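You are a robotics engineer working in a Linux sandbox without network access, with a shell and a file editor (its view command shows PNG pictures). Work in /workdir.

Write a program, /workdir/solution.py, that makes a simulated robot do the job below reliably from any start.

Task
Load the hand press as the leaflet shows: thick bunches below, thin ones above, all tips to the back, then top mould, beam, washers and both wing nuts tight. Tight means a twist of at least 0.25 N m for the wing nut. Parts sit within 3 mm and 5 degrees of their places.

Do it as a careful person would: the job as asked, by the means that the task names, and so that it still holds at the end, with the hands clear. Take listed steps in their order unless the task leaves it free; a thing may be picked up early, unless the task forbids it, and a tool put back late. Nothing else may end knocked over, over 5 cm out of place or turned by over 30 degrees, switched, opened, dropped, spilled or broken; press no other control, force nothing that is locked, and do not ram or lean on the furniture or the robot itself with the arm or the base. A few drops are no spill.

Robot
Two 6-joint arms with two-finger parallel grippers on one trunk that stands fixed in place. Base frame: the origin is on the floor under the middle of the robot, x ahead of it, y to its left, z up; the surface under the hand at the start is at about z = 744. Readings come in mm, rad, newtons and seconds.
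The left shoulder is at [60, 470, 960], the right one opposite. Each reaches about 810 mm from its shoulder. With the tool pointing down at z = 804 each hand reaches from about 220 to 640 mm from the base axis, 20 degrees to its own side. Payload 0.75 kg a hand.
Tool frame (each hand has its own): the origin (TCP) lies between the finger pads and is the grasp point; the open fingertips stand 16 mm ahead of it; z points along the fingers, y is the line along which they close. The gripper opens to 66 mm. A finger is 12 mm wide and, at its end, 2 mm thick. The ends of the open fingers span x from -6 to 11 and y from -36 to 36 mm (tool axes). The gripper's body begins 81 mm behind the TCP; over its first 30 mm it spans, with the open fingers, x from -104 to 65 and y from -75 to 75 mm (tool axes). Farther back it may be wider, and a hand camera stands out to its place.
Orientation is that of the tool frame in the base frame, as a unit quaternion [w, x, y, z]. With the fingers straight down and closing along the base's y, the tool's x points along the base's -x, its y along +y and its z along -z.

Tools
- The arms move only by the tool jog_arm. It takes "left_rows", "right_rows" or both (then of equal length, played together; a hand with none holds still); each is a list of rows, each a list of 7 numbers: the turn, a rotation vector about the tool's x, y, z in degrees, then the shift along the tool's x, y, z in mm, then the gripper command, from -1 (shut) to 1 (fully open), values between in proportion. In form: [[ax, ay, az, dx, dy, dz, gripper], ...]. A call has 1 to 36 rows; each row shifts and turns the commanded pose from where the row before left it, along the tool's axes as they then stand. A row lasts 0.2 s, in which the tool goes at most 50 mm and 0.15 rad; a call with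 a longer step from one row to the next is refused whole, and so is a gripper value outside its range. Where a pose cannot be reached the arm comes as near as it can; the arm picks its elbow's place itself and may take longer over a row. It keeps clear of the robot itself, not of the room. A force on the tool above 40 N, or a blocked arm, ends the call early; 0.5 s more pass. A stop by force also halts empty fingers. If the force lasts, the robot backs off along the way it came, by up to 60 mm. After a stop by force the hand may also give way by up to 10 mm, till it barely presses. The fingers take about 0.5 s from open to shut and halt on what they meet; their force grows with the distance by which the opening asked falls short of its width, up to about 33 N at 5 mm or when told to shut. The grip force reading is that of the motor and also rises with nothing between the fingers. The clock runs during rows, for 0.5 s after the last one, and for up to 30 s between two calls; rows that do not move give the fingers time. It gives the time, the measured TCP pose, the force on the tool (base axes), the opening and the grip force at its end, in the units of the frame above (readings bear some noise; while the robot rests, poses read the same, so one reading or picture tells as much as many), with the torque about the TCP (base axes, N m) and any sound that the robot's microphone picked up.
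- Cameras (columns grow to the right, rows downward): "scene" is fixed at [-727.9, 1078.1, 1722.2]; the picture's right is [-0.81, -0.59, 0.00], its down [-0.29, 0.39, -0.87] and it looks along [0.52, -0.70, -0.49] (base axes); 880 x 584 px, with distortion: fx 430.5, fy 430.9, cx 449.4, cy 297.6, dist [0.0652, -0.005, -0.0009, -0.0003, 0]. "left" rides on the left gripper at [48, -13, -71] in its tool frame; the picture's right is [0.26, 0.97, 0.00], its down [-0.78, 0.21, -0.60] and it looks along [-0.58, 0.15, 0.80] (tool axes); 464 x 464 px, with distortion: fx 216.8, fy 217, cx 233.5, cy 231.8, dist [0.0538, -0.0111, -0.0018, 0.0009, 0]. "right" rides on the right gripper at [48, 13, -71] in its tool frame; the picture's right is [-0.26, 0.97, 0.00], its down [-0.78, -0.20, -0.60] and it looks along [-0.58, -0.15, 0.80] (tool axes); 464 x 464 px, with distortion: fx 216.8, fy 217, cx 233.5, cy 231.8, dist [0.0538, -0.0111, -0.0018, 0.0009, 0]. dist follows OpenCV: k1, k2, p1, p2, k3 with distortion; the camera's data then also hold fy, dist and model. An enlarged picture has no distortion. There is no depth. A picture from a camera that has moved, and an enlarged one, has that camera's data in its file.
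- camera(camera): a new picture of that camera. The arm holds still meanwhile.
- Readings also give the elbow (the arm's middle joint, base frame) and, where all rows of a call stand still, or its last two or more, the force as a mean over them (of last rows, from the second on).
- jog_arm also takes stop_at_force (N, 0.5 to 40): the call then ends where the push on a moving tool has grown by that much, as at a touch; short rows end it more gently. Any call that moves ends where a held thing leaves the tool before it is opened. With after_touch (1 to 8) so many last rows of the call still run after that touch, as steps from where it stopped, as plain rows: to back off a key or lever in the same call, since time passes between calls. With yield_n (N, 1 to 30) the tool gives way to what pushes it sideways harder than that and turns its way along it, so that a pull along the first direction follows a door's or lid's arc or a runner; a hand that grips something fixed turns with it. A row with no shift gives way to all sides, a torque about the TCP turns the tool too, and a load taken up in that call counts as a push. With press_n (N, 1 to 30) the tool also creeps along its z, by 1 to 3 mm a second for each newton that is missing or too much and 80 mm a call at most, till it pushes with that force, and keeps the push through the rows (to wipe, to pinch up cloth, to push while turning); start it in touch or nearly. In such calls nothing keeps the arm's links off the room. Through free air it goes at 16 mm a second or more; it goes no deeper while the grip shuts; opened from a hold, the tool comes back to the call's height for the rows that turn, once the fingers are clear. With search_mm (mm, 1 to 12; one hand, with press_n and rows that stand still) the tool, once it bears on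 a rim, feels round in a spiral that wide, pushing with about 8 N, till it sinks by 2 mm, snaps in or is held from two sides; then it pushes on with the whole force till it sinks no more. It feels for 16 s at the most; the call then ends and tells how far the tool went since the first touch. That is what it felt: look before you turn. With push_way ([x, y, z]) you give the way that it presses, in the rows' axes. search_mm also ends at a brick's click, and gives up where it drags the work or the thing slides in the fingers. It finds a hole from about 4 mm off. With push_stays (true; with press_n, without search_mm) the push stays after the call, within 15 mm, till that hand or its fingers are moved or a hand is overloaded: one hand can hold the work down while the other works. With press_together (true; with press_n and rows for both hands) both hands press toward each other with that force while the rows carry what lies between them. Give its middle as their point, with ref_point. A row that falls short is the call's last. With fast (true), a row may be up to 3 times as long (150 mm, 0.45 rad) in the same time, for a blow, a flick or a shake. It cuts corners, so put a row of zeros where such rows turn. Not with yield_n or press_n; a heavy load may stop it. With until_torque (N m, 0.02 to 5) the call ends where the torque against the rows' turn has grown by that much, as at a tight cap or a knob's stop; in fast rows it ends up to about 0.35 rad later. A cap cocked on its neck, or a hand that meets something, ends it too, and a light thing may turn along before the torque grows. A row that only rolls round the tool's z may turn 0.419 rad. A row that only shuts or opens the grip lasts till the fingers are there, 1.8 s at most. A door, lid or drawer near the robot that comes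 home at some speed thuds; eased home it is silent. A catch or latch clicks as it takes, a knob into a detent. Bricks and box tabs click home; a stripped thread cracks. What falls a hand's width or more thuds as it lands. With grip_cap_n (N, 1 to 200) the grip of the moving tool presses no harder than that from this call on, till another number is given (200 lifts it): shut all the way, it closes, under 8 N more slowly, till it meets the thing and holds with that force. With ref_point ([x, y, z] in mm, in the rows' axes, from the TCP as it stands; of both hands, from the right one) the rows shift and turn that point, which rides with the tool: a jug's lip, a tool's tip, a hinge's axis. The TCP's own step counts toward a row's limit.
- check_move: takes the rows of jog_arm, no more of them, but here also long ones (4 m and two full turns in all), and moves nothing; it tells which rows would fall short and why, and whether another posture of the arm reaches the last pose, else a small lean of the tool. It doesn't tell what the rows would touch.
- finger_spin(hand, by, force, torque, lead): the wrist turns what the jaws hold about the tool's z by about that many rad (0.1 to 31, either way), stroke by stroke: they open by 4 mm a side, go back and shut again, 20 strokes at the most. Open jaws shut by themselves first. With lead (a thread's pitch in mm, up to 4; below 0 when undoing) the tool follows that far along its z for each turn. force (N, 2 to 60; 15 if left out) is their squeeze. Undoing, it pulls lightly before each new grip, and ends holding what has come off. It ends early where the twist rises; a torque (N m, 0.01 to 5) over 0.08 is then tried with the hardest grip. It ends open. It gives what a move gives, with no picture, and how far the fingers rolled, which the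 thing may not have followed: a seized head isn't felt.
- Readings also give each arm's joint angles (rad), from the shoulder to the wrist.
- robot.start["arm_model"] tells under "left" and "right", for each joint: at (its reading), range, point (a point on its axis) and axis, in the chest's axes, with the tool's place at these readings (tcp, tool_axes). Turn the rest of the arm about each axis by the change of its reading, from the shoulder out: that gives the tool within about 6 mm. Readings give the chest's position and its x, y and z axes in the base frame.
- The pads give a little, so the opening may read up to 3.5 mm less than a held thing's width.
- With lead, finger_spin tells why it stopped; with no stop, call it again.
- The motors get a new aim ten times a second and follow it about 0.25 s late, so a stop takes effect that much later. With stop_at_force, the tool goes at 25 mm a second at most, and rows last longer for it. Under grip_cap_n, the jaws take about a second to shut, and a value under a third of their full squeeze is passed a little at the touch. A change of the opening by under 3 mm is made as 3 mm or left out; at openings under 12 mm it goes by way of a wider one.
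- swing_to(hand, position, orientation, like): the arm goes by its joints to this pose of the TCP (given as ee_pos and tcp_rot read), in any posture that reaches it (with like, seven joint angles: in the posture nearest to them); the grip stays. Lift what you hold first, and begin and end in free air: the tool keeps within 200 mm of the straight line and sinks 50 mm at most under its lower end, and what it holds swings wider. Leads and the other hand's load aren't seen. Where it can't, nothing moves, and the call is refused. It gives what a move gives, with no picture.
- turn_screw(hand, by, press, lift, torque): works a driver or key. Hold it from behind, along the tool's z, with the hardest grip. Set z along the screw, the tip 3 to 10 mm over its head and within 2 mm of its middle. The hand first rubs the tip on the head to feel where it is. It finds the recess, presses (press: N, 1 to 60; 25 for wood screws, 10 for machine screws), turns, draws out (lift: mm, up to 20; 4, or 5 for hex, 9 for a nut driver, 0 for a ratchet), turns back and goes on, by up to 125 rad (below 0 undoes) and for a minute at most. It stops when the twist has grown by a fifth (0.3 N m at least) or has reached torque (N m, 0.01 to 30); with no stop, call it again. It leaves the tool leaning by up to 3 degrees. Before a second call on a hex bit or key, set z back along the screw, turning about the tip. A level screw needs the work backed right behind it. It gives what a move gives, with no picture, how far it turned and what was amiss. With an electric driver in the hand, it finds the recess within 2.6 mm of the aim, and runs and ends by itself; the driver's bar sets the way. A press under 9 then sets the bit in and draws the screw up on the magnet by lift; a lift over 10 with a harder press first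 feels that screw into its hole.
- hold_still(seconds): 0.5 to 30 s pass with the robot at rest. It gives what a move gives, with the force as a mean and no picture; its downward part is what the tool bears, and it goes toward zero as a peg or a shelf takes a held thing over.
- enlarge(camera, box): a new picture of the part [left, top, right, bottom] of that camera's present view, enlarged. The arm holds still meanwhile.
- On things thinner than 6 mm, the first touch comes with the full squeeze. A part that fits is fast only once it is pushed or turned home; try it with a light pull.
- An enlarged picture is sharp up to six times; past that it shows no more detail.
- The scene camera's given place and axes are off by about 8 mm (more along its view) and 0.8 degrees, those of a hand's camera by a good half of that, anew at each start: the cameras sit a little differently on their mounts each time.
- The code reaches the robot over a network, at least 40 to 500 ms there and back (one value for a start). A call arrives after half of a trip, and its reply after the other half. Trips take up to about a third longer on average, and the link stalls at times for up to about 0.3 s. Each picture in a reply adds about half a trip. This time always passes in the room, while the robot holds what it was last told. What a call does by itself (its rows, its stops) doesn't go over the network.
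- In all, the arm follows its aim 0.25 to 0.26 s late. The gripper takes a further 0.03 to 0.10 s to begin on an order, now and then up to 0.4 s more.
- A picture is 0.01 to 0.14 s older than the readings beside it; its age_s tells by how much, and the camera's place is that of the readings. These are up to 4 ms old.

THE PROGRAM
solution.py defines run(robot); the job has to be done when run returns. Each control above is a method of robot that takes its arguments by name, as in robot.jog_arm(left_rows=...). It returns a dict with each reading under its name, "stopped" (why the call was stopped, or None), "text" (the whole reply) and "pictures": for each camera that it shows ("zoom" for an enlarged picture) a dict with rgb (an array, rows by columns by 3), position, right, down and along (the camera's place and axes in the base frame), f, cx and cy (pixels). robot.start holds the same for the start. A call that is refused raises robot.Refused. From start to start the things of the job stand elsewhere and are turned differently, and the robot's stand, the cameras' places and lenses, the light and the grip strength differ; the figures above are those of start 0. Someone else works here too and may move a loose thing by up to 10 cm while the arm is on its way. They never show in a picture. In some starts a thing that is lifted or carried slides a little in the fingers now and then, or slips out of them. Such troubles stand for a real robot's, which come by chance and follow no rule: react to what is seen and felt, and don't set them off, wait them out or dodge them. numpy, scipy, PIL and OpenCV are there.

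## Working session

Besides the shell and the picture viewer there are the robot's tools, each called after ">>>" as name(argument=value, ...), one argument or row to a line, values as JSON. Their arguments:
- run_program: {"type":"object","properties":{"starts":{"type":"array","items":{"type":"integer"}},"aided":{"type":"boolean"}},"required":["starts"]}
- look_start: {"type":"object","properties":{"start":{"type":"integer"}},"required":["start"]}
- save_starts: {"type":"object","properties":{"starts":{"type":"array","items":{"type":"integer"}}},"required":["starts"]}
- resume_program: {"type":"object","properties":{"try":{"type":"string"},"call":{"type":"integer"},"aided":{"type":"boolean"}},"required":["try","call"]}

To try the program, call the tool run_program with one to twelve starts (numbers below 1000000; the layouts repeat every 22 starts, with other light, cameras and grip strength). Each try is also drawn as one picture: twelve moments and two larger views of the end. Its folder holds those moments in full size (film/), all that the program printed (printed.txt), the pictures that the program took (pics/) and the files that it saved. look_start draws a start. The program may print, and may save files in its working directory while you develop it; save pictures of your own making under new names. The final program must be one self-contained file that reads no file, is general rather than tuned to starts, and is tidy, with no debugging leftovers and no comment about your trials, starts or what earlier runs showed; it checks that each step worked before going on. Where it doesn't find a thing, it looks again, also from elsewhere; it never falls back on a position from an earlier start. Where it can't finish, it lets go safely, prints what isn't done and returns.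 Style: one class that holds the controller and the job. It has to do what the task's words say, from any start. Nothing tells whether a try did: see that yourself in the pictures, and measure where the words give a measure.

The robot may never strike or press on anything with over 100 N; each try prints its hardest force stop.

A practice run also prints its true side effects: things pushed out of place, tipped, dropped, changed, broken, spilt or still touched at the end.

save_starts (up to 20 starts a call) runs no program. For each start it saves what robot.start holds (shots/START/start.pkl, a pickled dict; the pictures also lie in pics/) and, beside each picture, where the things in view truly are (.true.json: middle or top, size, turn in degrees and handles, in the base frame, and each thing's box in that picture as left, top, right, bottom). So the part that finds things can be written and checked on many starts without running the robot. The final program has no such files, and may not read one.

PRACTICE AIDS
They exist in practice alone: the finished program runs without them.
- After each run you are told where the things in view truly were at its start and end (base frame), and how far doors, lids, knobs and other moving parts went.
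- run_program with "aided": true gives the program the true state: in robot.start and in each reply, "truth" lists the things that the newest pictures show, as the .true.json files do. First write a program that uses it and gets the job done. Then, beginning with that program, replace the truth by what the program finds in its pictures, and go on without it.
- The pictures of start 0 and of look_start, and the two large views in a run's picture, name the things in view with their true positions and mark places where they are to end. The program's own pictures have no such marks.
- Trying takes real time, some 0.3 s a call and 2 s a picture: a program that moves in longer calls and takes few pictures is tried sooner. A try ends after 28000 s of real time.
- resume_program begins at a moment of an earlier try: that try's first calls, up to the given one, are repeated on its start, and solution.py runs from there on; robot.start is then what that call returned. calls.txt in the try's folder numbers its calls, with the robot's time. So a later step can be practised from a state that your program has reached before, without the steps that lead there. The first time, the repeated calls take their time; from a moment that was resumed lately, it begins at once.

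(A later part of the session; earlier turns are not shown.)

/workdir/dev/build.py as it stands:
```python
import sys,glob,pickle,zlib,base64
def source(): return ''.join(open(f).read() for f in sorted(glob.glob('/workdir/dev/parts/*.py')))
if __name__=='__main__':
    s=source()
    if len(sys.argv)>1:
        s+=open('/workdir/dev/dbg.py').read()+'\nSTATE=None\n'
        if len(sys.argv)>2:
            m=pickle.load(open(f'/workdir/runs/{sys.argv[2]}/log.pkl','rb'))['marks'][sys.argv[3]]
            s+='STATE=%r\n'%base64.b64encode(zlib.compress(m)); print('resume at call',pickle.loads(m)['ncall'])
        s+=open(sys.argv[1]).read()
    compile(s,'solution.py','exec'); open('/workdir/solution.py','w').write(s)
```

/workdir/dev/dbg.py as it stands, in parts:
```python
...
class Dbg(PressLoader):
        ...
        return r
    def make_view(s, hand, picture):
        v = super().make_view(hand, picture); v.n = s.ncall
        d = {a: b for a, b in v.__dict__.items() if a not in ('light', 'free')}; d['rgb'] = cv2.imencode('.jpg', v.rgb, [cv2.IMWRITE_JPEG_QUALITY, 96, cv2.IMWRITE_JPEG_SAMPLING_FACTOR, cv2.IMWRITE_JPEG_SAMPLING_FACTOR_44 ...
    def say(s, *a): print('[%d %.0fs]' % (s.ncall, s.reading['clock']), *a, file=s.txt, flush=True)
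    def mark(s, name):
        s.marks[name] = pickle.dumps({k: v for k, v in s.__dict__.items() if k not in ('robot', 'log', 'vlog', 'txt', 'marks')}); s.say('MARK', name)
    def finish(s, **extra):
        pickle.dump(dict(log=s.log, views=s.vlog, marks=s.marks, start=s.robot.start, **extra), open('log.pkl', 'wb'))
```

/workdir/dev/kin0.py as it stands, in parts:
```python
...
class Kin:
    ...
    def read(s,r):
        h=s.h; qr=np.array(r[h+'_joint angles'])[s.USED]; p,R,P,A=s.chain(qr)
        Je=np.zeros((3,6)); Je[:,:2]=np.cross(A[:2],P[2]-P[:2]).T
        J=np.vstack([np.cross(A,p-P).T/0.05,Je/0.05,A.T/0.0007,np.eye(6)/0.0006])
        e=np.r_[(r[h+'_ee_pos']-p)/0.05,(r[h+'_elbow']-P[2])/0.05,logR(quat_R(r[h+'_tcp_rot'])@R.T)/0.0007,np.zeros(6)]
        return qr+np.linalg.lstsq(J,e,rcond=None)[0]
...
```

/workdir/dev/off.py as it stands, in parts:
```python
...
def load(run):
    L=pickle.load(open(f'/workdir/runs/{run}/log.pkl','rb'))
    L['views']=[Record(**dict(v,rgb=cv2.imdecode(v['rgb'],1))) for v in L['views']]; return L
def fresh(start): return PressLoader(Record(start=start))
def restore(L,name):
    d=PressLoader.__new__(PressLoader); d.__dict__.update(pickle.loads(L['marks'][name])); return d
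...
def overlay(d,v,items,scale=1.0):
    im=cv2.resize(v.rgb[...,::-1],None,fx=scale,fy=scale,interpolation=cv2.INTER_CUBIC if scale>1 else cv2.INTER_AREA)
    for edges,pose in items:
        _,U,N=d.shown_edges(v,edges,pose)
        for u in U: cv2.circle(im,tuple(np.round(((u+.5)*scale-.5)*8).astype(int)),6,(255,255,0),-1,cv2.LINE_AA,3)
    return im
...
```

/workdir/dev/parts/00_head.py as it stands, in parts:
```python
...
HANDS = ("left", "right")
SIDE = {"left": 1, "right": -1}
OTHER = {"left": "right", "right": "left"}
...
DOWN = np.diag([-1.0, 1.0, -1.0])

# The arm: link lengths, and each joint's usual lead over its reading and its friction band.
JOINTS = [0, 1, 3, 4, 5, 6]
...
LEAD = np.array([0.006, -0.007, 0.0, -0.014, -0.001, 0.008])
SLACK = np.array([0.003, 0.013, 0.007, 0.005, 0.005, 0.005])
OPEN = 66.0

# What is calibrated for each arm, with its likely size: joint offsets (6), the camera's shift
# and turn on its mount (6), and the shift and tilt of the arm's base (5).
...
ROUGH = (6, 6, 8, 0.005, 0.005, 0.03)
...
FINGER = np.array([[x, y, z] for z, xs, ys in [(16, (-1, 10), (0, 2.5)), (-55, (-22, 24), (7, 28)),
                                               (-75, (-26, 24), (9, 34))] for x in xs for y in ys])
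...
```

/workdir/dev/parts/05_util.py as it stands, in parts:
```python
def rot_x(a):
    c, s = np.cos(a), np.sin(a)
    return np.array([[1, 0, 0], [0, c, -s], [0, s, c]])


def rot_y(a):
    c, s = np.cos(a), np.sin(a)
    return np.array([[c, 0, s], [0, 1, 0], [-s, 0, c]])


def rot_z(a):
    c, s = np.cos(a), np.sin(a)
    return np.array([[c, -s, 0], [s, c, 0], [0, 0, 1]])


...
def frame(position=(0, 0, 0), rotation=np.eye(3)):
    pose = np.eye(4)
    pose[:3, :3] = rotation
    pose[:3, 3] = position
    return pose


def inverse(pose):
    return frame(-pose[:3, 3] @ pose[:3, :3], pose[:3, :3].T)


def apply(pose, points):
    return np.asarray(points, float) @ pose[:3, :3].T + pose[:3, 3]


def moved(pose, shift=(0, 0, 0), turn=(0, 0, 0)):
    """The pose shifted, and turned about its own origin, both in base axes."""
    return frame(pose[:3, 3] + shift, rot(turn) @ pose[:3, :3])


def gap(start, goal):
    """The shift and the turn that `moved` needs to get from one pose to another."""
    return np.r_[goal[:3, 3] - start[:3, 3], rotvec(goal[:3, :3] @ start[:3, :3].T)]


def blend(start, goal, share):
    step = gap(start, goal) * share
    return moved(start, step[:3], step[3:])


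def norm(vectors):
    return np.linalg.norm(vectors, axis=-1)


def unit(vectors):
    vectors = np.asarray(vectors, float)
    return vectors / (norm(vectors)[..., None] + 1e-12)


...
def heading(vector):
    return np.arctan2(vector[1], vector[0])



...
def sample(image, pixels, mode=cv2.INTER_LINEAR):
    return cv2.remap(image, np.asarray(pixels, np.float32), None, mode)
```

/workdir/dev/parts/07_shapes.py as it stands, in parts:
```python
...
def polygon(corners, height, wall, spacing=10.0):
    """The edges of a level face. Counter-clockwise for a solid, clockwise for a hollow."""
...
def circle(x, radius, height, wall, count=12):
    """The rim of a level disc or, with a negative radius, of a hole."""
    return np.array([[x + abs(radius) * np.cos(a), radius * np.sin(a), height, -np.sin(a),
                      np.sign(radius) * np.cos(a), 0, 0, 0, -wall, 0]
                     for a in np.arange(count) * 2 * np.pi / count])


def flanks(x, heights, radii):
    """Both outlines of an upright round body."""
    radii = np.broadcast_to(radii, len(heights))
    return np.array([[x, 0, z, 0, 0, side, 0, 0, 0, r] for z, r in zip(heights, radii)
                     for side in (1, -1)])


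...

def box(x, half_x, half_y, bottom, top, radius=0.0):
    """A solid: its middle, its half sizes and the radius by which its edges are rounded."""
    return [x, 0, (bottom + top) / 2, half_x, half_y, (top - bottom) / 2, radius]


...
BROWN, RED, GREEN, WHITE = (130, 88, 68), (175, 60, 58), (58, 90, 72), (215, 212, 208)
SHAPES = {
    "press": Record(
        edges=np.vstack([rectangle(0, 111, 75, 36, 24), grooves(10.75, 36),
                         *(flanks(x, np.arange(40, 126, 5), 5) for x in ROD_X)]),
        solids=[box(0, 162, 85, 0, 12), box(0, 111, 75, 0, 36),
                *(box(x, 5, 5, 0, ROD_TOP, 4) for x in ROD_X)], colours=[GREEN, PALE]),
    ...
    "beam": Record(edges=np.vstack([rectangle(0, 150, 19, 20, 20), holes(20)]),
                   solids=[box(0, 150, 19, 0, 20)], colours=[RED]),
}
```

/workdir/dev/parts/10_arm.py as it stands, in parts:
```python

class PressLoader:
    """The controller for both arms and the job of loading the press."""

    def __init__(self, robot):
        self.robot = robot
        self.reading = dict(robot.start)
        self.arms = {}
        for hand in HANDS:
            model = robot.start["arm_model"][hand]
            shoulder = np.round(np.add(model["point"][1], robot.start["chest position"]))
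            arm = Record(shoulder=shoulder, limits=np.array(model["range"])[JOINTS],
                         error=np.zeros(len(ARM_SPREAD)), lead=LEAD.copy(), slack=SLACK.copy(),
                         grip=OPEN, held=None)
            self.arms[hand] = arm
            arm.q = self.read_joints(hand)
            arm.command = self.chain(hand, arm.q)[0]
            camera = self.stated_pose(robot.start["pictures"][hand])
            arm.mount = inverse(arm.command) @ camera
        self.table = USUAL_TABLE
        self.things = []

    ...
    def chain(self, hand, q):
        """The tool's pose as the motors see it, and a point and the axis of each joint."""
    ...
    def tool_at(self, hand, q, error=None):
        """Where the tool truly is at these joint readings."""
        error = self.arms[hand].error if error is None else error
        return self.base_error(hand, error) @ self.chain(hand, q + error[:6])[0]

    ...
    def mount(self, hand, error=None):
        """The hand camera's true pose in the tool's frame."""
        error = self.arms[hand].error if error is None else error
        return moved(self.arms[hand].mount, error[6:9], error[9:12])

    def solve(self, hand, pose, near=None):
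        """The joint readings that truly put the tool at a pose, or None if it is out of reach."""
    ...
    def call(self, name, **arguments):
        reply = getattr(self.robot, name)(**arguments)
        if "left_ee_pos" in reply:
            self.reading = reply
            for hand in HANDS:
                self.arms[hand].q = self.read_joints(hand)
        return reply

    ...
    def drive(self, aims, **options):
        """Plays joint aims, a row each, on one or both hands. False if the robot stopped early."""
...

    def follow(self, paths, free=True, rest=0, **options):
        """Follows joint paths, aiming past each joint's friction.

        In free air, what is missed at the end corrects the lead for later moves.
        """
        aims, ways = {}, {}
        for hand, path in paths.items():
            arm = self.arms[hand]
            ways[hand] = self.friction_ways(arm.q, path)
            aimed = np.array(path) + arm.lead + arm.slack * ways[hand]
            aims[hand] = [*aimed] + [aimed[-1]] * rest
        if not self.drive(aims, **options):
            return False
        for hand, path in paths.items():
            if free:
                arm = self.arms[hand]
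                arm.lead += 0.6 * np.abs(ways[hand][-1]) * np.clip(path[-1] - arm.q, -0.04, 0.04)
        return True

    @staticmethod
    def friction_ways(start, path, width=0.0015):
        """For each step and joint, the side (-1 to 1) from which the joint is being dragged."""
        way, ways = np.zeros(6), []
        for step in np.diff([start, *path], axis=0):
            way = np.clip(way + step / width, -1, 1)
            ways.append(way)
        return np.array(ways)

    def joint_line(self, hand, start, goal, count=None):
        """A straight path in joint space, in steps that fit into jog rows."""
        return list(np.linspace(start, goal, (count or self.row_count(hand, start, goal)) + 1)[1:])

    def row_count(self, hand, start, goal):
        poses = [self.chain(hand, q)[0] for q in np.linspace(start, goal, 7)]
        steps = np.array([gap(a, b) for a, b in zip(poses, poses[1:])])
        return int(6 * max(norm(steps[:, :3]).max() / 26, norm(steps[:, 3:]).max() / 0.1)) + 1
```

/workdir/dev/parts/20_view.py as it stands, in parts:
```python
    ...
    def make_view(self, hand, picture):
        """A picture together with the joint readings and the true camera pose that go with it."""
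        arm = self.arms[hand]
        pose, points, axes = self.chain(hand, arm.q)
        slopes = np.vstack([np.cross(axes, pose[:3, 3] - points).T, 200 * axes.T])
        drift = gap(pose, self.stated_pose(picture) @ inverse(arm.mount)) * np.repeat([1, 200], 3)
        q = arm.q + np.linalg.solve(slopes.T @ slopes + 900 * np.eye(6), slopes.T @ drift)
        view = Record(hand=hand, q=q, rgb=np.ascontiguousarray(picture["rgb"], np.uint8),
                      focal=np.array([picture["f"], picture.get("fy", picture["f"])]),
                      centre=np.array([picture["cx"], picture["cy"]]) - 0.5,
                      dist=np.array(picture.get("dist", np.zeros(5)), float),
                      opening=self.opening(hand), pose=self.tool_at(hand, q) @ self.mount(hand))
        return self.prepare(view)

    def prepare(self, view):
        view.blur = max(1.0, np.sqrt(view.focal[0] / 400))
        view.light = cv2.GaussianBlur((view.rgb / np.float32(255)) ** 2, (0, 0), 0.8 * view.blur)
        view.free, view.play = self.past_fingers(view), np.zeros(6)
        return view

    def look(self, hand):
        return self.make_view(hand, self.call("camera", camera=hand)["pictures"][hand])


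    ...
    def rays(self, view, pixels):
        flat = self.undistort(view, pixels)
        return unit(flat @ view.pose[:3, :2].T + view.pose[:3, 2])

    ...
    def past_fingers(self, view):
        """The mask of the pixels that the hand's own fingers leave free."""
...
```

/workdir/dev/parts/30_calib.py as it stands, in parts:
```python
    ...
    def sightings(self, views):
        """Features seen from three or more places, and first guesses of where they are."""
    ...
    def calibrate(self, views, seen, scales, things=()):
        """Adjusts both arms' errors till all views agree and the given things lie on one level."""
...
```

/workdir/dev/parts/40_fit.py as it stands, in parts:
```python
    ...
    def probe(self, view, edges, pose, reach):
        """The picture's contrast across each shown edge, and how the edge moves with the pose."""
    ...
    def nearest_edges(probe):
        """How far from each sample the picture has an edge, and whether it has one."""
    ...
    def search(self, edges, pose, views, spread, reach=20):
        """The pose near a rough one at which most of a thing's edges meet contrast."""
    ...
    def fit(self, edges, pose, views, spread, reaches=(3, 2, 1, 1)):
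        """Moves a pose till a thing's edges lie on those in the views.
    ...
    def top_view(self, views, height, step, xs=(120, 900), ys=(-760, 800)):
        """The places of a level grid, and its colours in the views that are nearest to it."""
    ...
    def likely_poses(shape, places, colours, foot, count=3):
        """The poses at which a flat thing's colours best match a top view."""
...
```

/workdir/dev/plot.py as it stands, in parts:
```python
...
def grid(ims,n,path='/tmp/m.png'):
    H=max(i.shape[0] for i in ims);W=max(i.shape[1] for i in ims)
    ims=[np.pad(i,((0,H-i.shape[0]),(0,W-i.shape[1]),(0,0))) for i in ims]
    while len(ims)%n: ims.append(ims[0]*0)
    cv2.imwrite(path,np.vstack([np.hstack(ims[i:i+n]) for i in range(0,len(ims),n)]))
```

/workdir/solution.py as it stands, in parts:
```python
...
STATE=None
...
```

View /tmp/m.png

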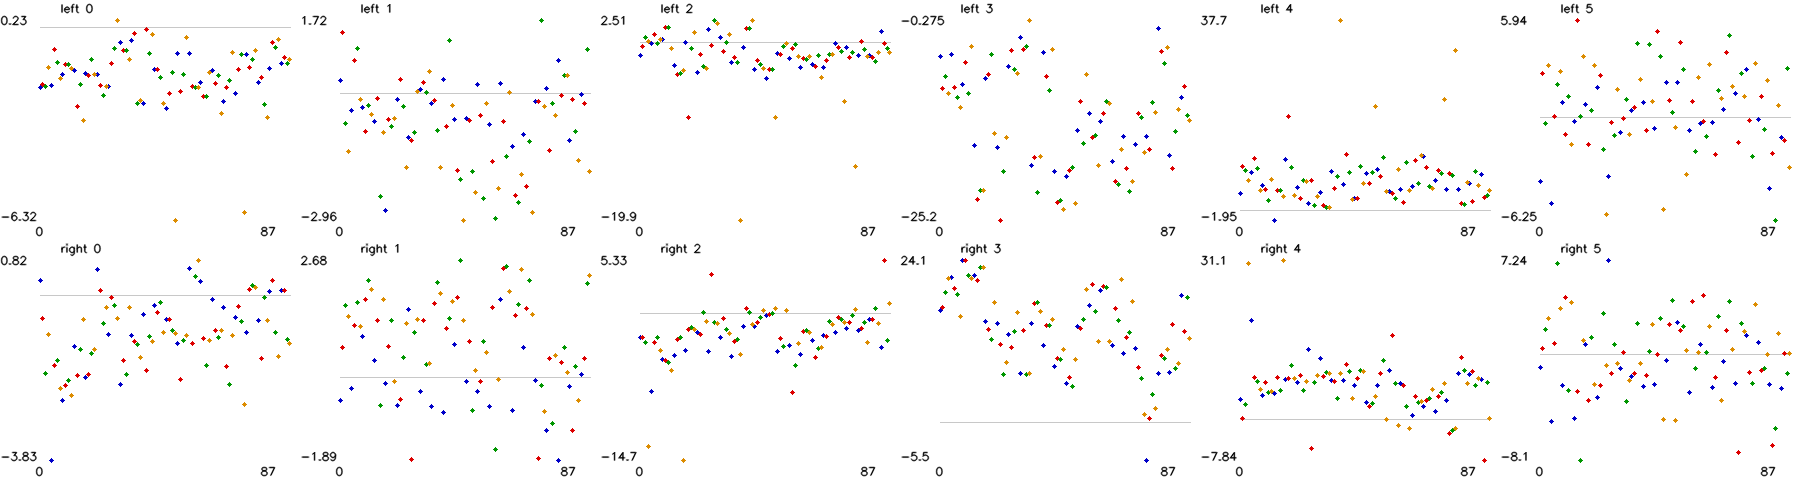

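```bash
cd /workdir/dev; cat > a9.py <<'E'
from off import *
from scipy.optimize import least_squares
for s in (0,4,11):
  L=load(f'008_start{s}'); d=fresh(L['start'])
  for h in HANDS:
    T=[t for t in L['tr'] if t[0]==h]; C0=d.arms[h].command; q0,g,a,q=[np.array([t[k] for t in T]) for k in (1,2,3,4)]
    A=[d.chain(h,x)[0] for x in a]; K=[d.chain(h,x) for x in q]; ok=abs(q-q0)>0.006; w=np.sign(q-q0)
    tq=np.array([np.cross(k[2],k[0][:3,3]-100*k[0][:3,2]-k[1])[:,2] for k in K])/100   # lift of the gripper per rad
    def res(x,out=False):
        E=moved(C0,x[:3],x[3:]/1000)@inverse(C0); y=(np.array([d.solve(h,E@p,n) for p,n in zip(A,q)])-q)*1000; R=[];o=[]
        for j in range(6):
            M=np.c_[w[:,j],tq[:,j],w[:,j]*abs(tq[:,j])*(j==1)][ok[:,j]]; c=np.linalg.lstsq(M,y[ok[:,j],j],rcond=1e-6)[0]; R.append(y[ok[:,j],j]-M@c); o.append(np.r_[c[:3 if j==1 else 2],1.48*np.median(abs(R[-1]))].round(1))
        return o if out else np.concatenate(R)
    r=least_squares(res,np.zeros(6),loss='soft_l1',diff_step=1e-3); print(s,h[0],r.x.round(1),(gap(C0,frame(C0[:3,3],DOWN))[3:]*1000).round(1),*res(r.x,1))
E
python3 a9.py
```

```text
0 l [  0.3  -0.9   9.2 -16.4 -12.5   0.6] [-13.6 -11.1   4.3] [2.4 0.  1.9] [3.7 3.5 1.6 2.4] [7.4 2.7 3.5] [2.  7.1 4.5] [2.9 1.4 3.6] [ 1.8 -0.   5. ]
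0 r [  1.6   0.8   9.4  17.6 -18.5  -1.5] [12.9 -9.9 -4.5] [1.5 0.  2. ] [1.2 4.5 2.5 1.7] [7.6 3.8 3.8] [ 2.2 11.7  4. ] [2.7 3.8 4.4] [ 1.1 -0.   3.9]
4 l [  0.1  -0.5   8.9 -16.1 -15.1   0.6] [-11.2 -12.1   4.1] [2.6 0.  1.9] [2.5 4.1 2.1 1.9] [7.8 3.3 2.7] [ 1.3 14.8  3.7] [3.2 2.1 3.5] [1.4 0.  4.7]
4 r [ -0.6  -0.5   7.   13.7 -14.9   0.2] [  8.9 -10.6  -4.4] [1.6 0.  1.7] [0.8 3.7 2.4 2. ] [6.6 3.  4.1] [1.1 8.  3.9] [2.9 5.  4.1] [ 1.9 -0.   4. ]
11 l [ -0.4   0.3   9.4 -20.7 -11.9  -0.5] [-16.   -9.5   5.1] [2. 0. 2.] [4.4 3.3 1.5 3.2] [8.1 3.2 2.8] [3.5 5.9 4.4] [3.2 2.5 3.3] [ 3.1 -0.   5.6]
11 r [  0.3   1.    8.7  17.5 -16.1  -0.5] [ 12.5 -13.4  -4.9] [2.4 0.  2.3] [0.6 4.7 2.6 2.9] [6.4 2.6 4.2] [1.4 9.6 3.4] [3.1 1.1 4.2] [1.8 0.  3. ]
```

```bash
cd /workdir/dev
python3 - <<'E'
p='parts/00_head.py'; s=open(p).read()
a=s.index("LEAD ="); b=s.index("OPEN =")
s=s[:a]+'''STIFFNESS = 1e3 * np.array([43, 265, 227, 78, 37, 10.4])
SAG = 1e-5 * np.array([0, 3.9, 3.1, 9, 2.7, 0])
SLACK = 1e-3 * np.array([1.8, 1.5, 6.8, 1.7, 2.7, 1.7])
'''+s[b:]
s=s.replace("# The arm: link lengths, and each joint's usual lead over its reading and its friction band.","# The arm: link lengths, and each joint's stiffness, sag per mm of lever, and friction band.")
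open(p,'w').write(s)
p='parts/10_arm.py'; s=open(p).read()
s=s.replace("lead=LEAD.copy(), slack=SLACK.copy(),","lead=np.zeros(6), load=0.0,")
s=s.replace("            arm.command = self.chain(hand, arm.q)[0]\n","            tool = self.chain(hand, arm.q)[0]\n            arm.command = frame(tool[:3, 3] + 9 * Z, DOWN)\n").replace("inverse(arm.command) @ camera","inverse(tool) @ camera")
a=s.index("    def follow("); b=s.index("    @staticmethod\n    def friction_ways")
s=s[:a]+'''    def aim(self, hand, q, way):
        """The aim that brings the joints to q against the arm's weight, its load and its friction."""
        arm = self.arms[hand]
        tool, points, axes = self.chain(hand, q)
        sag = (SAG * np.cross(axes, apply(tool, -100 * Z) - points)[:, 2]
               + arm.load / STIFFNESS * np.cross(axes, tool[:3, 3] - points)[:, 2])
        return q + sag + arm.lead + way * (SLACK + np.abs(sag) * [0, 0.52, 0, 0, 0, 0])

    def follow(self, paths, free=True, rest=0, **options):
        """Follows joint paths. In free air, what is missed at the end corrects later aims."""
        aims, ways = {}, {}
        for hand, path in paths.items():
            ways[hand] = self.friction_ways(self.arms[hand].q, path)
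            aims[hand] = [self.aim(hand, q, way) for q, way in zip(path, ways[hand])]
            aims[hand] += aims[hand][-1:] * rest
        if not self.drive(aims, **options):
            raise Trouble("the arm met something")
        for hand, path in paths.items():
            if free:
                arm = self.arms[hand]
                arm.lead += 0.6 * np.abs(ways[hand][-1]) * np.clip(path[-1] - arm.q, -0.03, 0.03)

'''+s[b:]
s=s.replace("\nclass PressLoader:",'''
class Trouble(Exception):
    """A step did not work."""


class PressLoader:''')
s+='''
    def straight(self, hand, start, goal, step=25.0):
        """A straight path of the tool from joint angles to a pose, or None if it leaves the reach."""
        begin, path = self.tool_at(hand, start), [start]
        way = gap(begin, goal)
        count = int(max(norm(way[:3]) / step, norm(way[3:]) / 0.08)) + 1
        for share in np.arange(1, count + 1) / count:
            q = self.solve(hand, blend(begin, goal, share), path[-1])
            if q is None or np.abs(q - path[-1]).max() > 0.5:
                return None
            path.append(q)
        return path[1:]

    def glide(self, hand, goal, step=25.0, **options):
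        path = self.straight(hand, self.arms[hand].q, goal, step)
        if path is None:
            raise Trouble("a pose is out of reach")
        self.follow({hand: path}, **options)

    def settle(self, hand, goal, across=1.0, height=1.5, tries=6):
        """Brings the tool to a pose and corrects it till it is that near."""
        for _ in range(tries):
            miss = gap(self.tool(hand), goal)
            if norm(miss[:2]) < across and abs(miss[2]) < height and norm(miss[3:]) < 0.02:
                return
            self.glide(hand, goal, 12, rest=1)

    def set_grip(self, hand, opening, rows=3, **options):
        self.arms[hand].grip = opening
        still = [0.0] * 6 + [2 * opening / OPEN - 1]
        self.call("jog_arm", **{hand + "_rows": [still] * rows}, **options)

'''
open(p,'w').write(s)
p='parts/20_view.py'; s=open(p).read()
s=s.replace('''    @staticmethod
    def project(''','''    def lens(self, hand):
        """A hand's camera as it stands now, without a picture."""
        return Record(**vars(self.arms[hand].lens), pose=self.tool(hand) @ self.mount(hand))

    def zoom(self, hand, points):
        """An enlarged picture that just holds these points."""
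        pixels = self.project(self.lens(hand), points)
        low, high = pixels.min(0), pixels.max(0)
        size = max((high - low).max(), PICTURE / 6)
        if size > 0.8 * PICTURE:
            return self.look(hand)
        corner = np.clip((low + high - size) / 2, 0, PICTURE - size)
        reply = self.call("enlarge", camera=hand, box=[int(v) for v in (*corner, *(corner + size))])
        return self.make_view(hand, reply["pictures"]["zoom"])

    @staticmethod
    def project(''')
a=s.index("        view = Record("); b=s.index("        return self.prepare")
s=s[:a]+'''        view = Record(hand=hand, q=q, rgb=np.ascontiguousarray(picture["rgb"], np.uint8),
                      opening=self.opening(hand), pose=self.tool_at(hand, q) @ self.mount(hand),
                      **vars(self.optics(picture)))
'''+s[b:]
s=s.replace("    def make_view(",'''    @staticmethod
    def optics(picture):
        return Record(focal=np.array([picture["f"], picture.get("fy", picture["f"])]),
                      centre=np.array([picture["cx"], picture["cy"]]) - 0.5,
                      dist=np.array(picture.get("dist", np.zeros(5)), float))

    def make_view(''')
open(p,'w').write(s)
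p='parts/10_arm.py'; s=open(p).read(); s=s.replace("        self.table =","            arm.lens = self.optics(robot.start[\"pictures\"][hand])\n        self.table ="); open(p,'w').write(s)
p='parts/00_head.py'; s=open(p).read(); s=s.replace("OPEN = 66.0\n","OPEN = 66.0\nPICTURE = 464\n")
s+='''# Where the left hand looks round from; the right hand mirrors it. Place, heading, lean and roll.
SURVEY = [(430, 170, 1000, -25, 40, 165), (400, 200, 985, -30, 15, 95), (330, 330, 1000, -20, 0, 20),
          (380, 470, 985, 0, 15, -70), (480, 520, 1000, 0, 36, -165), (620, 450, 975, -10, 55, -150),
          (470, 330, 975, -70, 65, -160), (330, 380, 990, 40, 50, -120), (330, 400, 1000, -20, 30, 135),
          (540, 330, 1000, -10, 50, 160)]

'''
open(p,'w').write(s)
E
cat >> parts/07_shapes.py <<'E'

def shell(low, high, spacing):
    """Points that cover the faces of a box."""
    axes = [np.linspace(a, b, int(abs(b - a) / spacing) + 2) for a, b in zip(low, high)]
    points = np.stack(np.meshgrid(*axes), -1).reshape(-1, 3)
    return points[np.any(np.isclose(points, low) | np.isclose(points, high), 1)]


def skin(shape, spacing=9.0):
    return np.vstack([shell(s[:3] - s[3:6], s[:3] + s[3:6], spacing) for s in np.array(shape.solids)])


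def finger_skin():
    sections = FINGER.reshape(3, 4, 3)[::-1]
    return np.vstack([shell(*([np.interp(z, sections[:, 0, 2], sections[:, corner, k]) for k in range(3)]
                              for corner in (0, 3)), 7 - z / 8)[::2]
                      for z in (16, 12, 7, 1, -6, -14, -23, -33, -44, -55, -65, -75)])


FINGER_SKIN = finger_skin()
PALM_SKIN = np.vstack([shell((-35, -62, -125), (35, 62, -81), 14), shell((-104, -22, -135), (-35, 22, -88), 14),
                       shell((35, -28, -110), (65, 28, -66), 14), shell((-35, -35, -235), (35, 35, -125), 30)])

E
cat > parts/50_plan.py <<'E'

    # ------------------------------------------------------------------ keeping clear

    def obstacles(self, skip=()):
        """The solids of all things that are not in a hand."""
        skip = [*skip, *(arm.held for arm in self.arms.values())]
        return [(inverse(thing.pose @ frame(solid[:3])), np.subtract(solid[3:6], solid[6]), solid[6])
                for thing in self.things if not any(thing is other for other in skip)
                for solid in thing.shape.solids]

    def clearance(self, points, obstacles, enough=40.0):
        """How near the points come to the obstacles."""
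        middle = points.mean(0)
        size, least = norm(points - middle).max(), enough
        for into, half, radius in obstacles:
            if norm(np.maximum(np.abs(apply(into, middle)) - half, 0)) - radius - size < least:
                outside = np.abs(apply(into, points)) - half
                distance = norm(np.maximum(outside, 0)) + np.minimum(outside.max(1), 0)
                least = min(least, distance.min() - radius)
        return least

    @staticmethod
    def fingers(opening):
        finger = FINGER_SKIN + Y * opening / 2
        return np.vstack([finger, finger * [1, -1, 1]])

    def room(self, pose, opening, obstacles, enough=40.0):
        """The free room round a hand. Its body needs more of it than its fingers."""
        fingers, palm = apply(pose, self.fingers(opening)), apply(pose, PALM_SKIN)
        least = min(enough, palm[:, 2].min() - self.table - 6, 3 * (fingers[:, 2].min() - self.table))
        least = self.clearance(fingers, obstacles, least)
        return self.clearance(palm, obstacles, least + 6) - 6

    def limbs(self, hand, q):
        """Points along the middle of an arm, from the elbow to the fingers."""
        tool, points, _ = self.chain(hand, q)
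        return np.vstack([np.linspace(points[2], points[3], 7), np.linspace(points[3], tool[:3, 3], 5)])

    def arm_solids(self, hand):
        tool, limbs = self.tool(hand), self.limbs(hand, self.arms[hand].q)
        return ([(inverse(tool @ frame((-20, 0, -65))), np.array([65, 55, 65]), 25)]
                + [(frame(-point), np.zeros(3), 55) for point in limbs[:9]])

    def arm_room(self, hand, q, obstacles):
        """The free room round a whole arm and what it holds."""
        arm, tool, forearm = self.arms[hand], self.tool_at(hand, q), self.limbs(hand, q)[:7]
        least = min(self.room(tool, max(arm.grip, self.opening(hand)), obstacles),
                    self.clearance(forearm, obstacles, 90) - 50,
                    norm(apply(tool, PALM_SKIN)[:, :2] - arm.shoulder[:2]).min() - 85)
        if arm.held:
            load = apply(tool @ arm.hold, skin(arm.held.shape))
            least = min(least, self.clearance(load, obstacles), load[:, 2].min() - self.table)
        return least

    def raised(self, hand, q, rise):
        """Joint angles with the tool that much higher, drawn in where the reach needs it."""
        tool = self.tool_at(hand, q)
        inward = unit((self.arms[hand].shoulder - tool[:3, 3]) * [1, 1, 0])
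        for draw in (0, 0.25, 0.5, 1):
            higher = self.solve(hand, moved(tool, rise * (Z + draw * inward)), q)
            if higher is not None and np.abs(higher - q).max() < 1.2:
                return higher
        return q

    def route(self, hand, goal):
        """A path through free air to these joint angles, over whatever stands in the way."""
        start, obstacles = self.arms[hand].q, self.obstacles() + self.arm_solids(OTHER[hand])
        ends = [(self.chain(hand, q)[0], self.arm_room(hand, q, obstacles)) for q in (start, goal)]
        for first, second, draw in ROUTES:
            stops = [self.raised(hand, start, first), self.raised(hand, goal, second)]
            stops = [start, stops[0], np.mean(stops, 0) + draw * np.array([0, -1, 0.8, 0, 0.2, 0]),
                     stops[1], goal]
            path = [q for a, b in zip(stops, stops[1:]) if np.abs(a - b).max() > 1e-4
                    for q in self.joint_line(hand, a, b)] or [goal]
            if all(self.arm_room(hand, q, obstacles)
                   >= min(25, *(room - 3 + 0.15 * norm(gap(end, self.chain(hand, q)[0])[:3])
                                for end, room in ends)) for q in path):
                return path
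        raise Trouble("no free way for the arm")

    def travel(self, hand, pose, rest=2):
        goal = self.solve(hand, pose)
        if goal is None:
            raise Trouble("a pose is out of reach")
        self.follow({hand: self.route(hand, goal)}, rest=rest)

    def face(self, hand, target, distance, side=Z):
        """Turns a hand's camera on a place, as nearly from the given side as it can."""
        arm, options = self.arms[hand], []
        obstacles = self.obstacles() + self.arm_solids(OTHER[hand])
        turns = np.radians(np.arange(0, 360, 30))
        for lean in np.radians([0, 15, 30, 45, 60]):
            for bearing in turns if lean else turns[:1]:
                for roll in turns:
                    for far in (1, 1.3, 1.7):
                        pose = frame(target, pointing(bearing, lean, roll)) @ frame((-35, 0, 70 - far * distance))
                        q = self.solve(hand, pose)
                        if q is not None and q[4] > 0.3:
                            options.append((4 * norm(pose[:3, 2] + side) + 3 * far
                                            + 0.3 * np.abs(q - arm.q).sum(), q))
        arm.grip = OPEN
        for _, q in sorted(options, key=lambda option: option[0]):
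            if self.arm_room(hand, q, obstacles) > 30:
                return self.follow({hand: self.route(hand, q)}, rest=2)
        raise Trouble("no place to look from")
E
cat >> parts/05_util.py <<'E'

def pointing(bearing, lean, roll):
    """The tool pointing down, leaned out towards a bearing, and rolled about itself."""
    return rot_z(bearing) @ rot_y(-lean) @ DOWN @ rot_z(roll)

E
cat >> parts/00_head.py <<'E'
# Detours to try: how far to rise at the start and at the end, and how far to fold the arm between.
ROUTES = [(0, 0, 0), (50, 0, 0), (0, 50, 0), (50, 50, 0), (120, 30, 0), (30, 120, 0), (110, 110, 0),
          (180, 60, 0), (60, 180, 0), (50, 50, 0.3), (180, 180, 0), (120, 120, 0.3), (200, 200, 0.4)]

E
cat > parts/60_survey.py <<'E'

    # ------------------------------------------------------------------ the survey

    def look_round(self):
        """Pictures of the whole table from both hands."""
        views = []
        for x, y, z, bearing, lean, roll in SURVEY:
            goals = {hand: self.solve(hand, frame((x, y * side, z), pointing(
                *np.radians([bearing * side, lean, roll * side])))) for hand, side in SIDE.items()}
            count = max(self.row_count(hand, self.arms[hand].q, goals[hand]) for hand in HANDS)
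            self.follow({hand: self.joint_line(hand, self.arms[hand].q, goals[hand], count)
                         for hand in HANDS}, rest=2)
            views += [self.look(hand) for hand in HANDS]
        return views

    def take_stock(self, views):
        seen = self.sightings(views)
        self.calibrate(views, seen, np.repeat([20, 8, 3, 1, 0.6], 5))
        for view in views:
            view.free = self.past_fingers(view)
        places, colours = self.top_view(views, self.table + 22, 5.0)
        for kind in ("middle mould", "press", "top mould", "beam"):
            shape = SHAPES[kind]
            rough = self.likely_poses(shape, places, colours, self.table, 1)[0]
            pose = self.fit(shape.edges, self.search(shape.edges, rough, views, ROUGH), views, ROUGH).pose
            if not self.things:
                self.table = pose[2, 3]
            self.things.append(Record(kind=kind, shape=shape,
                                      pose=frame([*pose[:2, 3], self.table], rot_z(heading(pose[:3, 0])))))
        self.calibrate(views, seen, [0.6] * 6, self.things)
E
cat >> dbg.py <<'E'
def session(robot, body):
    d = Dbg(robot, STATE)
    if STATE is not None:
        d.reading = dict(robot.start)
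    try: body(d)
    except Exception: d.say(traceback.format_exc()); print(traceback.format_exc()[-600:])
    d.finish()
def show(T): return np.r_[T[:3, 3], np.degrees(heading(T[:3, 0])), T[:2, 2] * 1000].round(1)
E
cat > t3.py <<'E'
def body(d):
    V=[d.make_view(h,d.robot.start['pictures'][h]) for h in HANDS]+d.look_round(); d.take_stock(V); d.mark('surveyed')
    for tag,c,r in [('up',[495,307,12],36),('lying',[230,445,10],36),('washer',[293,357,16],50)]:
        c=np.add(c,Z*d.table)
        for side in ([0,0,1],[-.6,.6,.7],[.5,.7,.7],[.3,-.7,.7]):
            d.face('left',c,150,unit(side)); d.zoom('left',c+r*np.r_[np.eye(3),-np.eye(3)]); d.vlog[-1]['tag']=tag
    d.travel('left',frame([400,200,980],pointing(-1.57,0.3,1.57)))
    for side in ([0,-1,0.1],[-1,-.5,0.1]):
        d.face('right',[400,220,1050],330,unit(side)); d.zoom('right',apply(d.tool('left'),shell((-130,-90,-220),(90,90,30),500))); d.vlog[-1].update(tag='hand',other=d.tool('left'))
    d.travel('left',frame([400,200,980],pointing(-1.57,1.5,1.57)))
    d.zoom('right',apply(d.tool('left'),shell((-130,-90,-220),(90,90,30),500))); d.vlog[-1].update(tag='hand',other=d.tool('left'))
def run(robot): session(robot,body)
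E
python3 build.py t3.py
```

```text
(no output)
```

>>> run_program(
  starts=[4],
  aided=true,
)

```text
start 4: the program ran to its end; ended at 150 s after 64 calls; force stops 0; side effects: none; picture: runs/009_start4/film.png
truly, at the start (base frame, mm): middle mould middle [345.0, 57.0, 749.0], turned -84.0 degrees; top mould middle [542.0, 510.0, 752.0], turned -84.0 degrees; press beam middle [382.0, 485.0, 745.0], turned -87.0 degrees; thick bunch middle [558.0, -164.0, 754.0], turned 6.0 degrees; thick bunch middle [570.0, -103.0, 746.0], turned 174.0 degrees; thick bunch middle [604.0, -417.0, 746.0], turned -158.0 degrees; thick bunch middle [569.0, -272.0, 754.0], turned 6.0 degrees; thick bunch middle [573.0, -308.0, 754.0], turned 6.0 degrees; thick bunch middle [577.0, -343.0, 754.0], turned -174.0 degrees; thin bunch middle [393.0, -470.0, 744.0], turned -46.0 degrees; thin bunch middle [364.0, -217.0, 752.0], turned 2.0 degrees; thin bunch middle [365.0, -253.0, 752.0], turned 2.0 degrees; thin bunch middle [366.0, -289.0, 752.0], turned -178.0 degrees; thin bunch middle [394.0, -127.0, 744.0], turned 176.0 degrees; thin bunch middle [368.0, -361.0, 752.0], turned 2.0 degrees; press washer middle [294.0, 384.0, 753.0], turned -85.0 degrees
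truly, at the end (base frame, mm): middle mould middle [345.0, 57.0, 749.0], turned -84.0 degrees; top mould middle [542.0, 510.0, 752.0], turned -84.0 degrees; press beam middle [382.0, 485.0, 745.0], turned -87.0 degrees; thick bunch middle [558.0, -164.0, 754.0], turned 6.0 degrees; thick bunch middle [570.0, -103.0, 746.0], turned 174.0 degrees; thick bunch middle [604.0, -417.0, 746.0], turned -158.0 degrees; thick bunch middle [569.0, -272.0, 754.0], turned 6.0 degrees; thick bunch middle [573.0, -308.0, 754.0], turned 6.0 degrees; thick bunch middle [577.0, -343.0, 754.0], turned -174.0 degrees; thin bunch middle [393.0, -470.0, 744.0], turned -46.0 degrees; thin bunch middle [364.0, -217.0, 752.0], turned 2.0 degrees; thin bunch middle [365.0, -253.0, 752.0], turned 2.0 degrees; thin bunch middle [366.0, -289.0, 752.0], turned -178.0 degrees; thin bunch middle [394.0, -127.0, 744.0], turned 176.0 degrees; thin bunch middle [368.0, -361.0, 752.0], turned 2.0 degrees; press washer middle [294.0, 384.0, 753.0], turned -85.0 degrees
```

```bash
cd /workdir/dev; cat > v1.py <<'E'
from off import *
L=load('009_start4'); d=restore(L,'surveyed'); ims=[]
for v in L['views'][22:]:
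    im=v.rgb[...,::-1].copy()
    if v.tag=='hand':
        im=(255*(im/255.)**0.6).astype(np.uint8)
        for u in d.project(v,apply(v.other,np.vstack([PALM_SKIN,d.fingers(66)]))): cv2.circle(im,tuple(np.round(u).astype(int)),0,(0,255,0),-1)
    ims.append(cv2.resize(im,(380,380),interpolation=cv2.INTER_AREA))
grid(ims,5)
E
python3 v1.py
```

```text
(no output)
```

View /tmp/m.png

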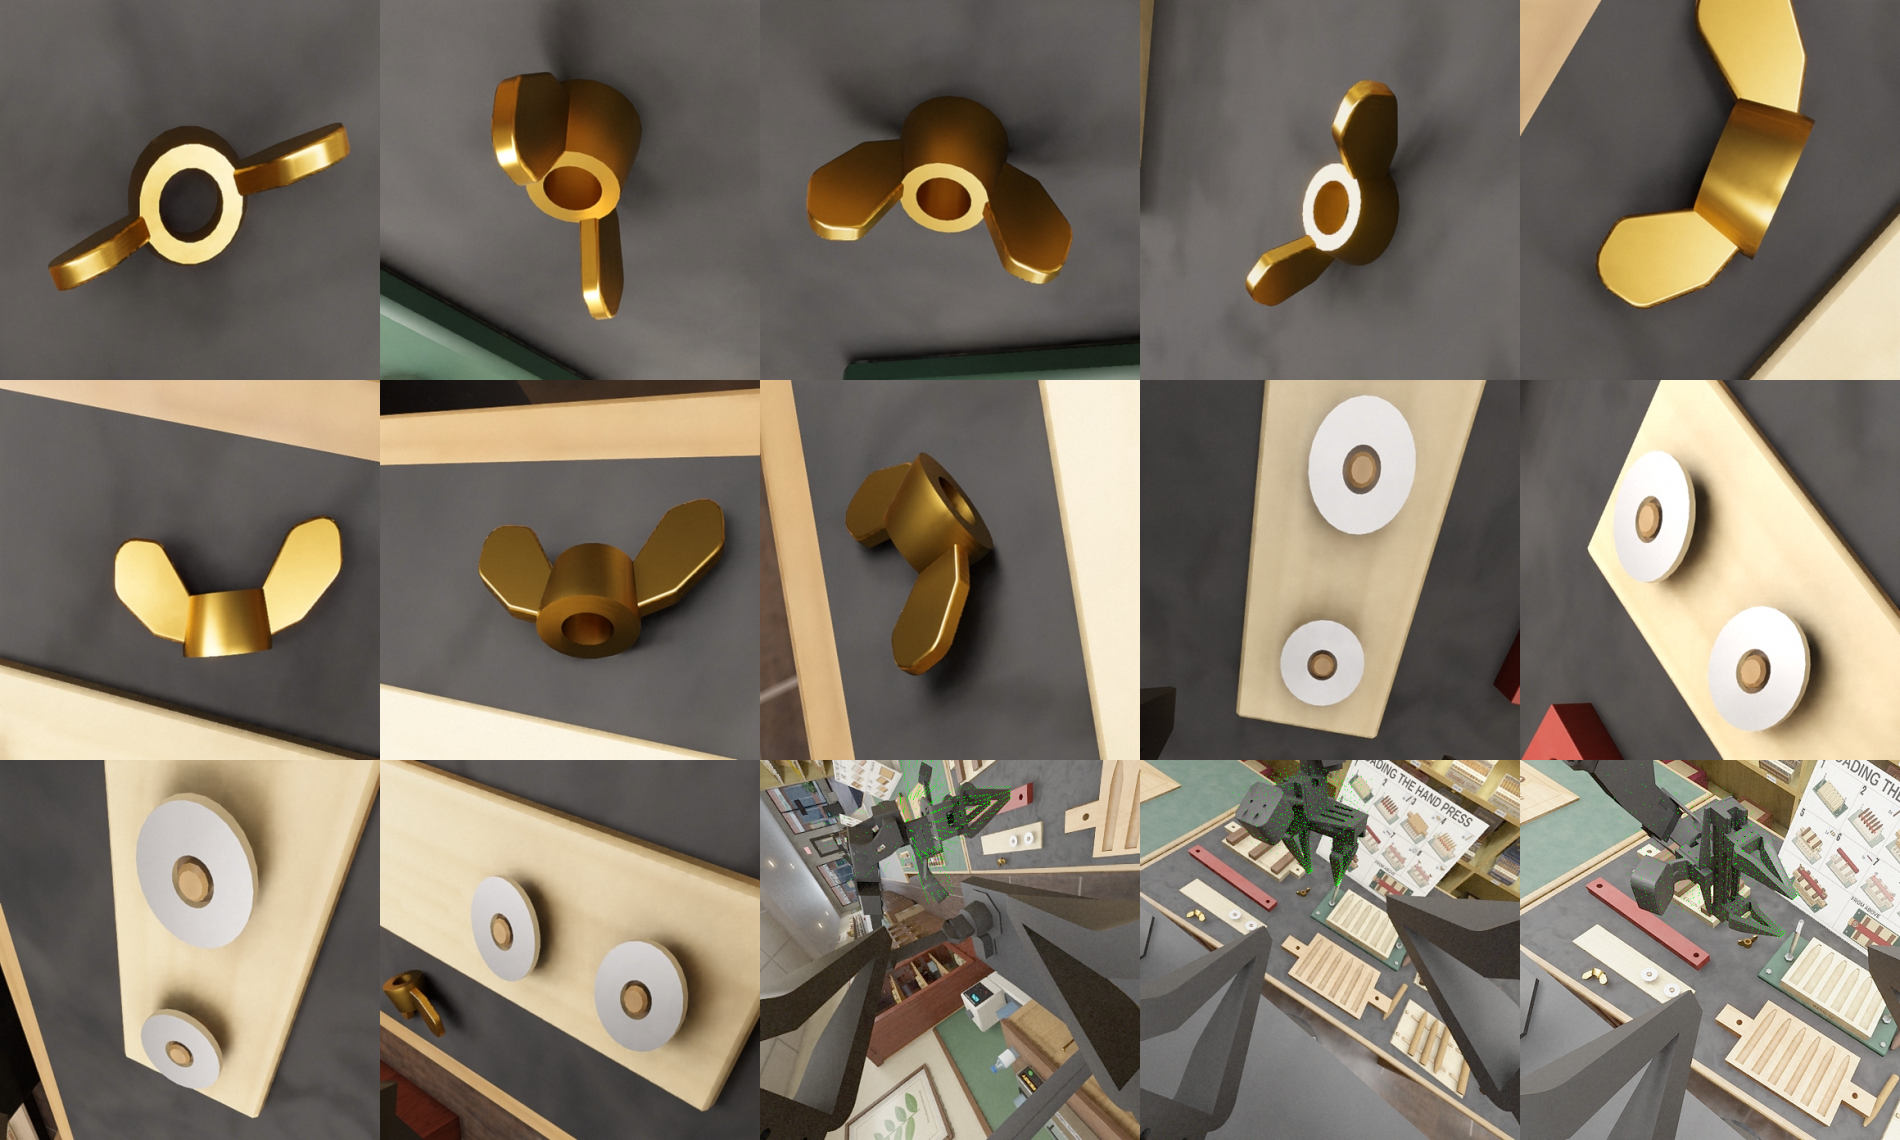

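```bash
cd /workdir/dev; python3 - <<'E'
p='parts/07_shapes.py'; s=open(p).read()
s=s.replace('''def box(''','''def wings():
    """The outlines of both faces of a wing nut's wings."""
    upright = rot_x(np.pi / 2)
    right, left = np.array(WING), np.array(WING[::-1]) * [-1, 1]
    face = np.vstack([polygon(corners, 1.7, 3.4, 2.5) for corners in (right, left)])
    face = face[np.abs(face[:, 0]) > 11]
    return np.vstack([face @ block_diag(*[turn.T] * 3, 1) for turn in (upright, rot_z(np.pi) @ upright)])


def box(''')
s=s.replace('''colours=[RED]),
''','''colours=[RED]),
    "washer": Record(edges=np.vstack([circle(0, 15, 2, 2, 32), circle(0, -5.3, 2, 2, 16)]),
                     solids=[box(0, 14, 14, 0, 2)]),
    "wing nut": Record(
        edges=np.vstack([wings(), circle(0, 8.7, 12, 12, 20), circle(0, -5, 12, 12, 16),
                         circle(0, -10.5, 0, -12, 20), circle(0, 5, 0, -12, 16),
                         flanks(0, [2, 4, 6, 8, 10], [10.2, 9.9, 9.6, 9.3, 9])]),
        solids=[box(0, 10, 10, 0, 12), box(0, 25, 2.5, 8, 24)]),
''')
s="\nWING = [(10, 2.5), (16, 4.5), (24.5, 14), (25, 21), (22, 24), (17, 23), (9, 12)]\n\n"+s
open(p,'w').write(s)
E
cat > v1.py <<'E'
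from off import *
L=load('009_start4'); d=restore(L,'surveyed'); ims=[]
V=[d.prepare(v) for v in L['views'][22:]]; E=SHAPES['wing nut'].edges
def tri(vs,us):
    R=[d.rays(v,np.array(u)*464/380) for v,u in zip(vs,us)]; A=[np.eye(3)-np.outer(r,r) for r in R]; return np.linalg.solve(sum(A),sum(a@v.pose[:3,3] for a,v in zip(A,vs)))
c=tri(V[:4],[(191,204),(192,187),(184,198),(192,208)]); w=tri(V[:1]+V[2:3],[(60,278),(60,230)]); print(c-Z*d.table)
F=[d.fit(E,frame(c-12*Z,rot_z(a)),V[:4],[2,2,2,.02,.02,.3],(3,2,1,.5,.5)) for a in np.arange(0,3.1,.26)]; f=max(F,key=lambda f:f.share); print(show(f.pose),f.share,d.table)
g=np.arange(-30,30,.1); G=np.stack(np.broadcast_arrays(g[None],0,12-g[100:500,None]),-1)
for v in V[1:3]:
    s=np.sign((inverse(f.pose)@v.pose)[1,3]); im=sample(v.rgb,d.project(v,apply(f.pose,G+Y*1.7*s)))[...,::-1].copy()
    for k in (1,-1): cv2.polylines(im,[np.array([(300+10*x*k,320-10*z) for x,z in WING]).astype(np.int32)],True,(255,255,0))
    ims.append(im)
ims.append(overlay(d,V[2],[(E,f.pose)],.86))
c=tri(V[8:11],[(222,90),(233,290),(193,119)]); f=d.fit(SHAPES['washer'].edges,frame(c),V[8:12],[3,3,3,.02,.02,.01],(3,2,1,.5)); print(show(f.pose),f.share,c)
for v in V[8:12]:
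    p=d.probe(v,SHAPES['washer'].edges,f.pose,1); m=d.nearest_edges(p)[0]/p.scale; print(np.median(m[:20]),np.median(m[-10:]))
for v in V[12:]:
    c=d.project(v,apply(v.other,[-20,0,-80])); o=np.round(c-[90,60]); M=np.array([[1/.3,0,-o[0]/.3],[0,1/.3,-o[1]/.3]]); im=cv2.warpAffine((255*(v.rgb[...,::-1]/255.)**0.6).astype(np.uint8),M,(600,400),flags=cv2.INTER_CUBIC)
    for lo,hi in [((-35, -62, -125), (35, 62, -81)),((-104, -22, -135), (-35, 22, -88)),((35, -28, -110), (65, 28, -66))]:
        cv2.polylines(im,[cv2.convexHull(((d.project(v,apply(v.other,shell(lo,hi,500)))-o)/.3).astype(np.int32))],True,(0,255,0))
    ims.append(im)
grid(ims,3)
E
python3 v1.py
```

```text
[496.32 307.18  11.53]
[496.27 307.12 736.18 159.03  -5.49  15.22] 0.39429928741092635 736.2605430023441
[290.69 383.74 752.79   0.     0.42  -2.79] 1.0 [290.68 383.72 754.33]
-0.028034348464621064 -0.07345604580316345
-0.011341204043521284 -0.0036982672229906085
-0.046556053176454615 -0.07881782391236902
0.10573824389705994 -0.19826872076081065
```

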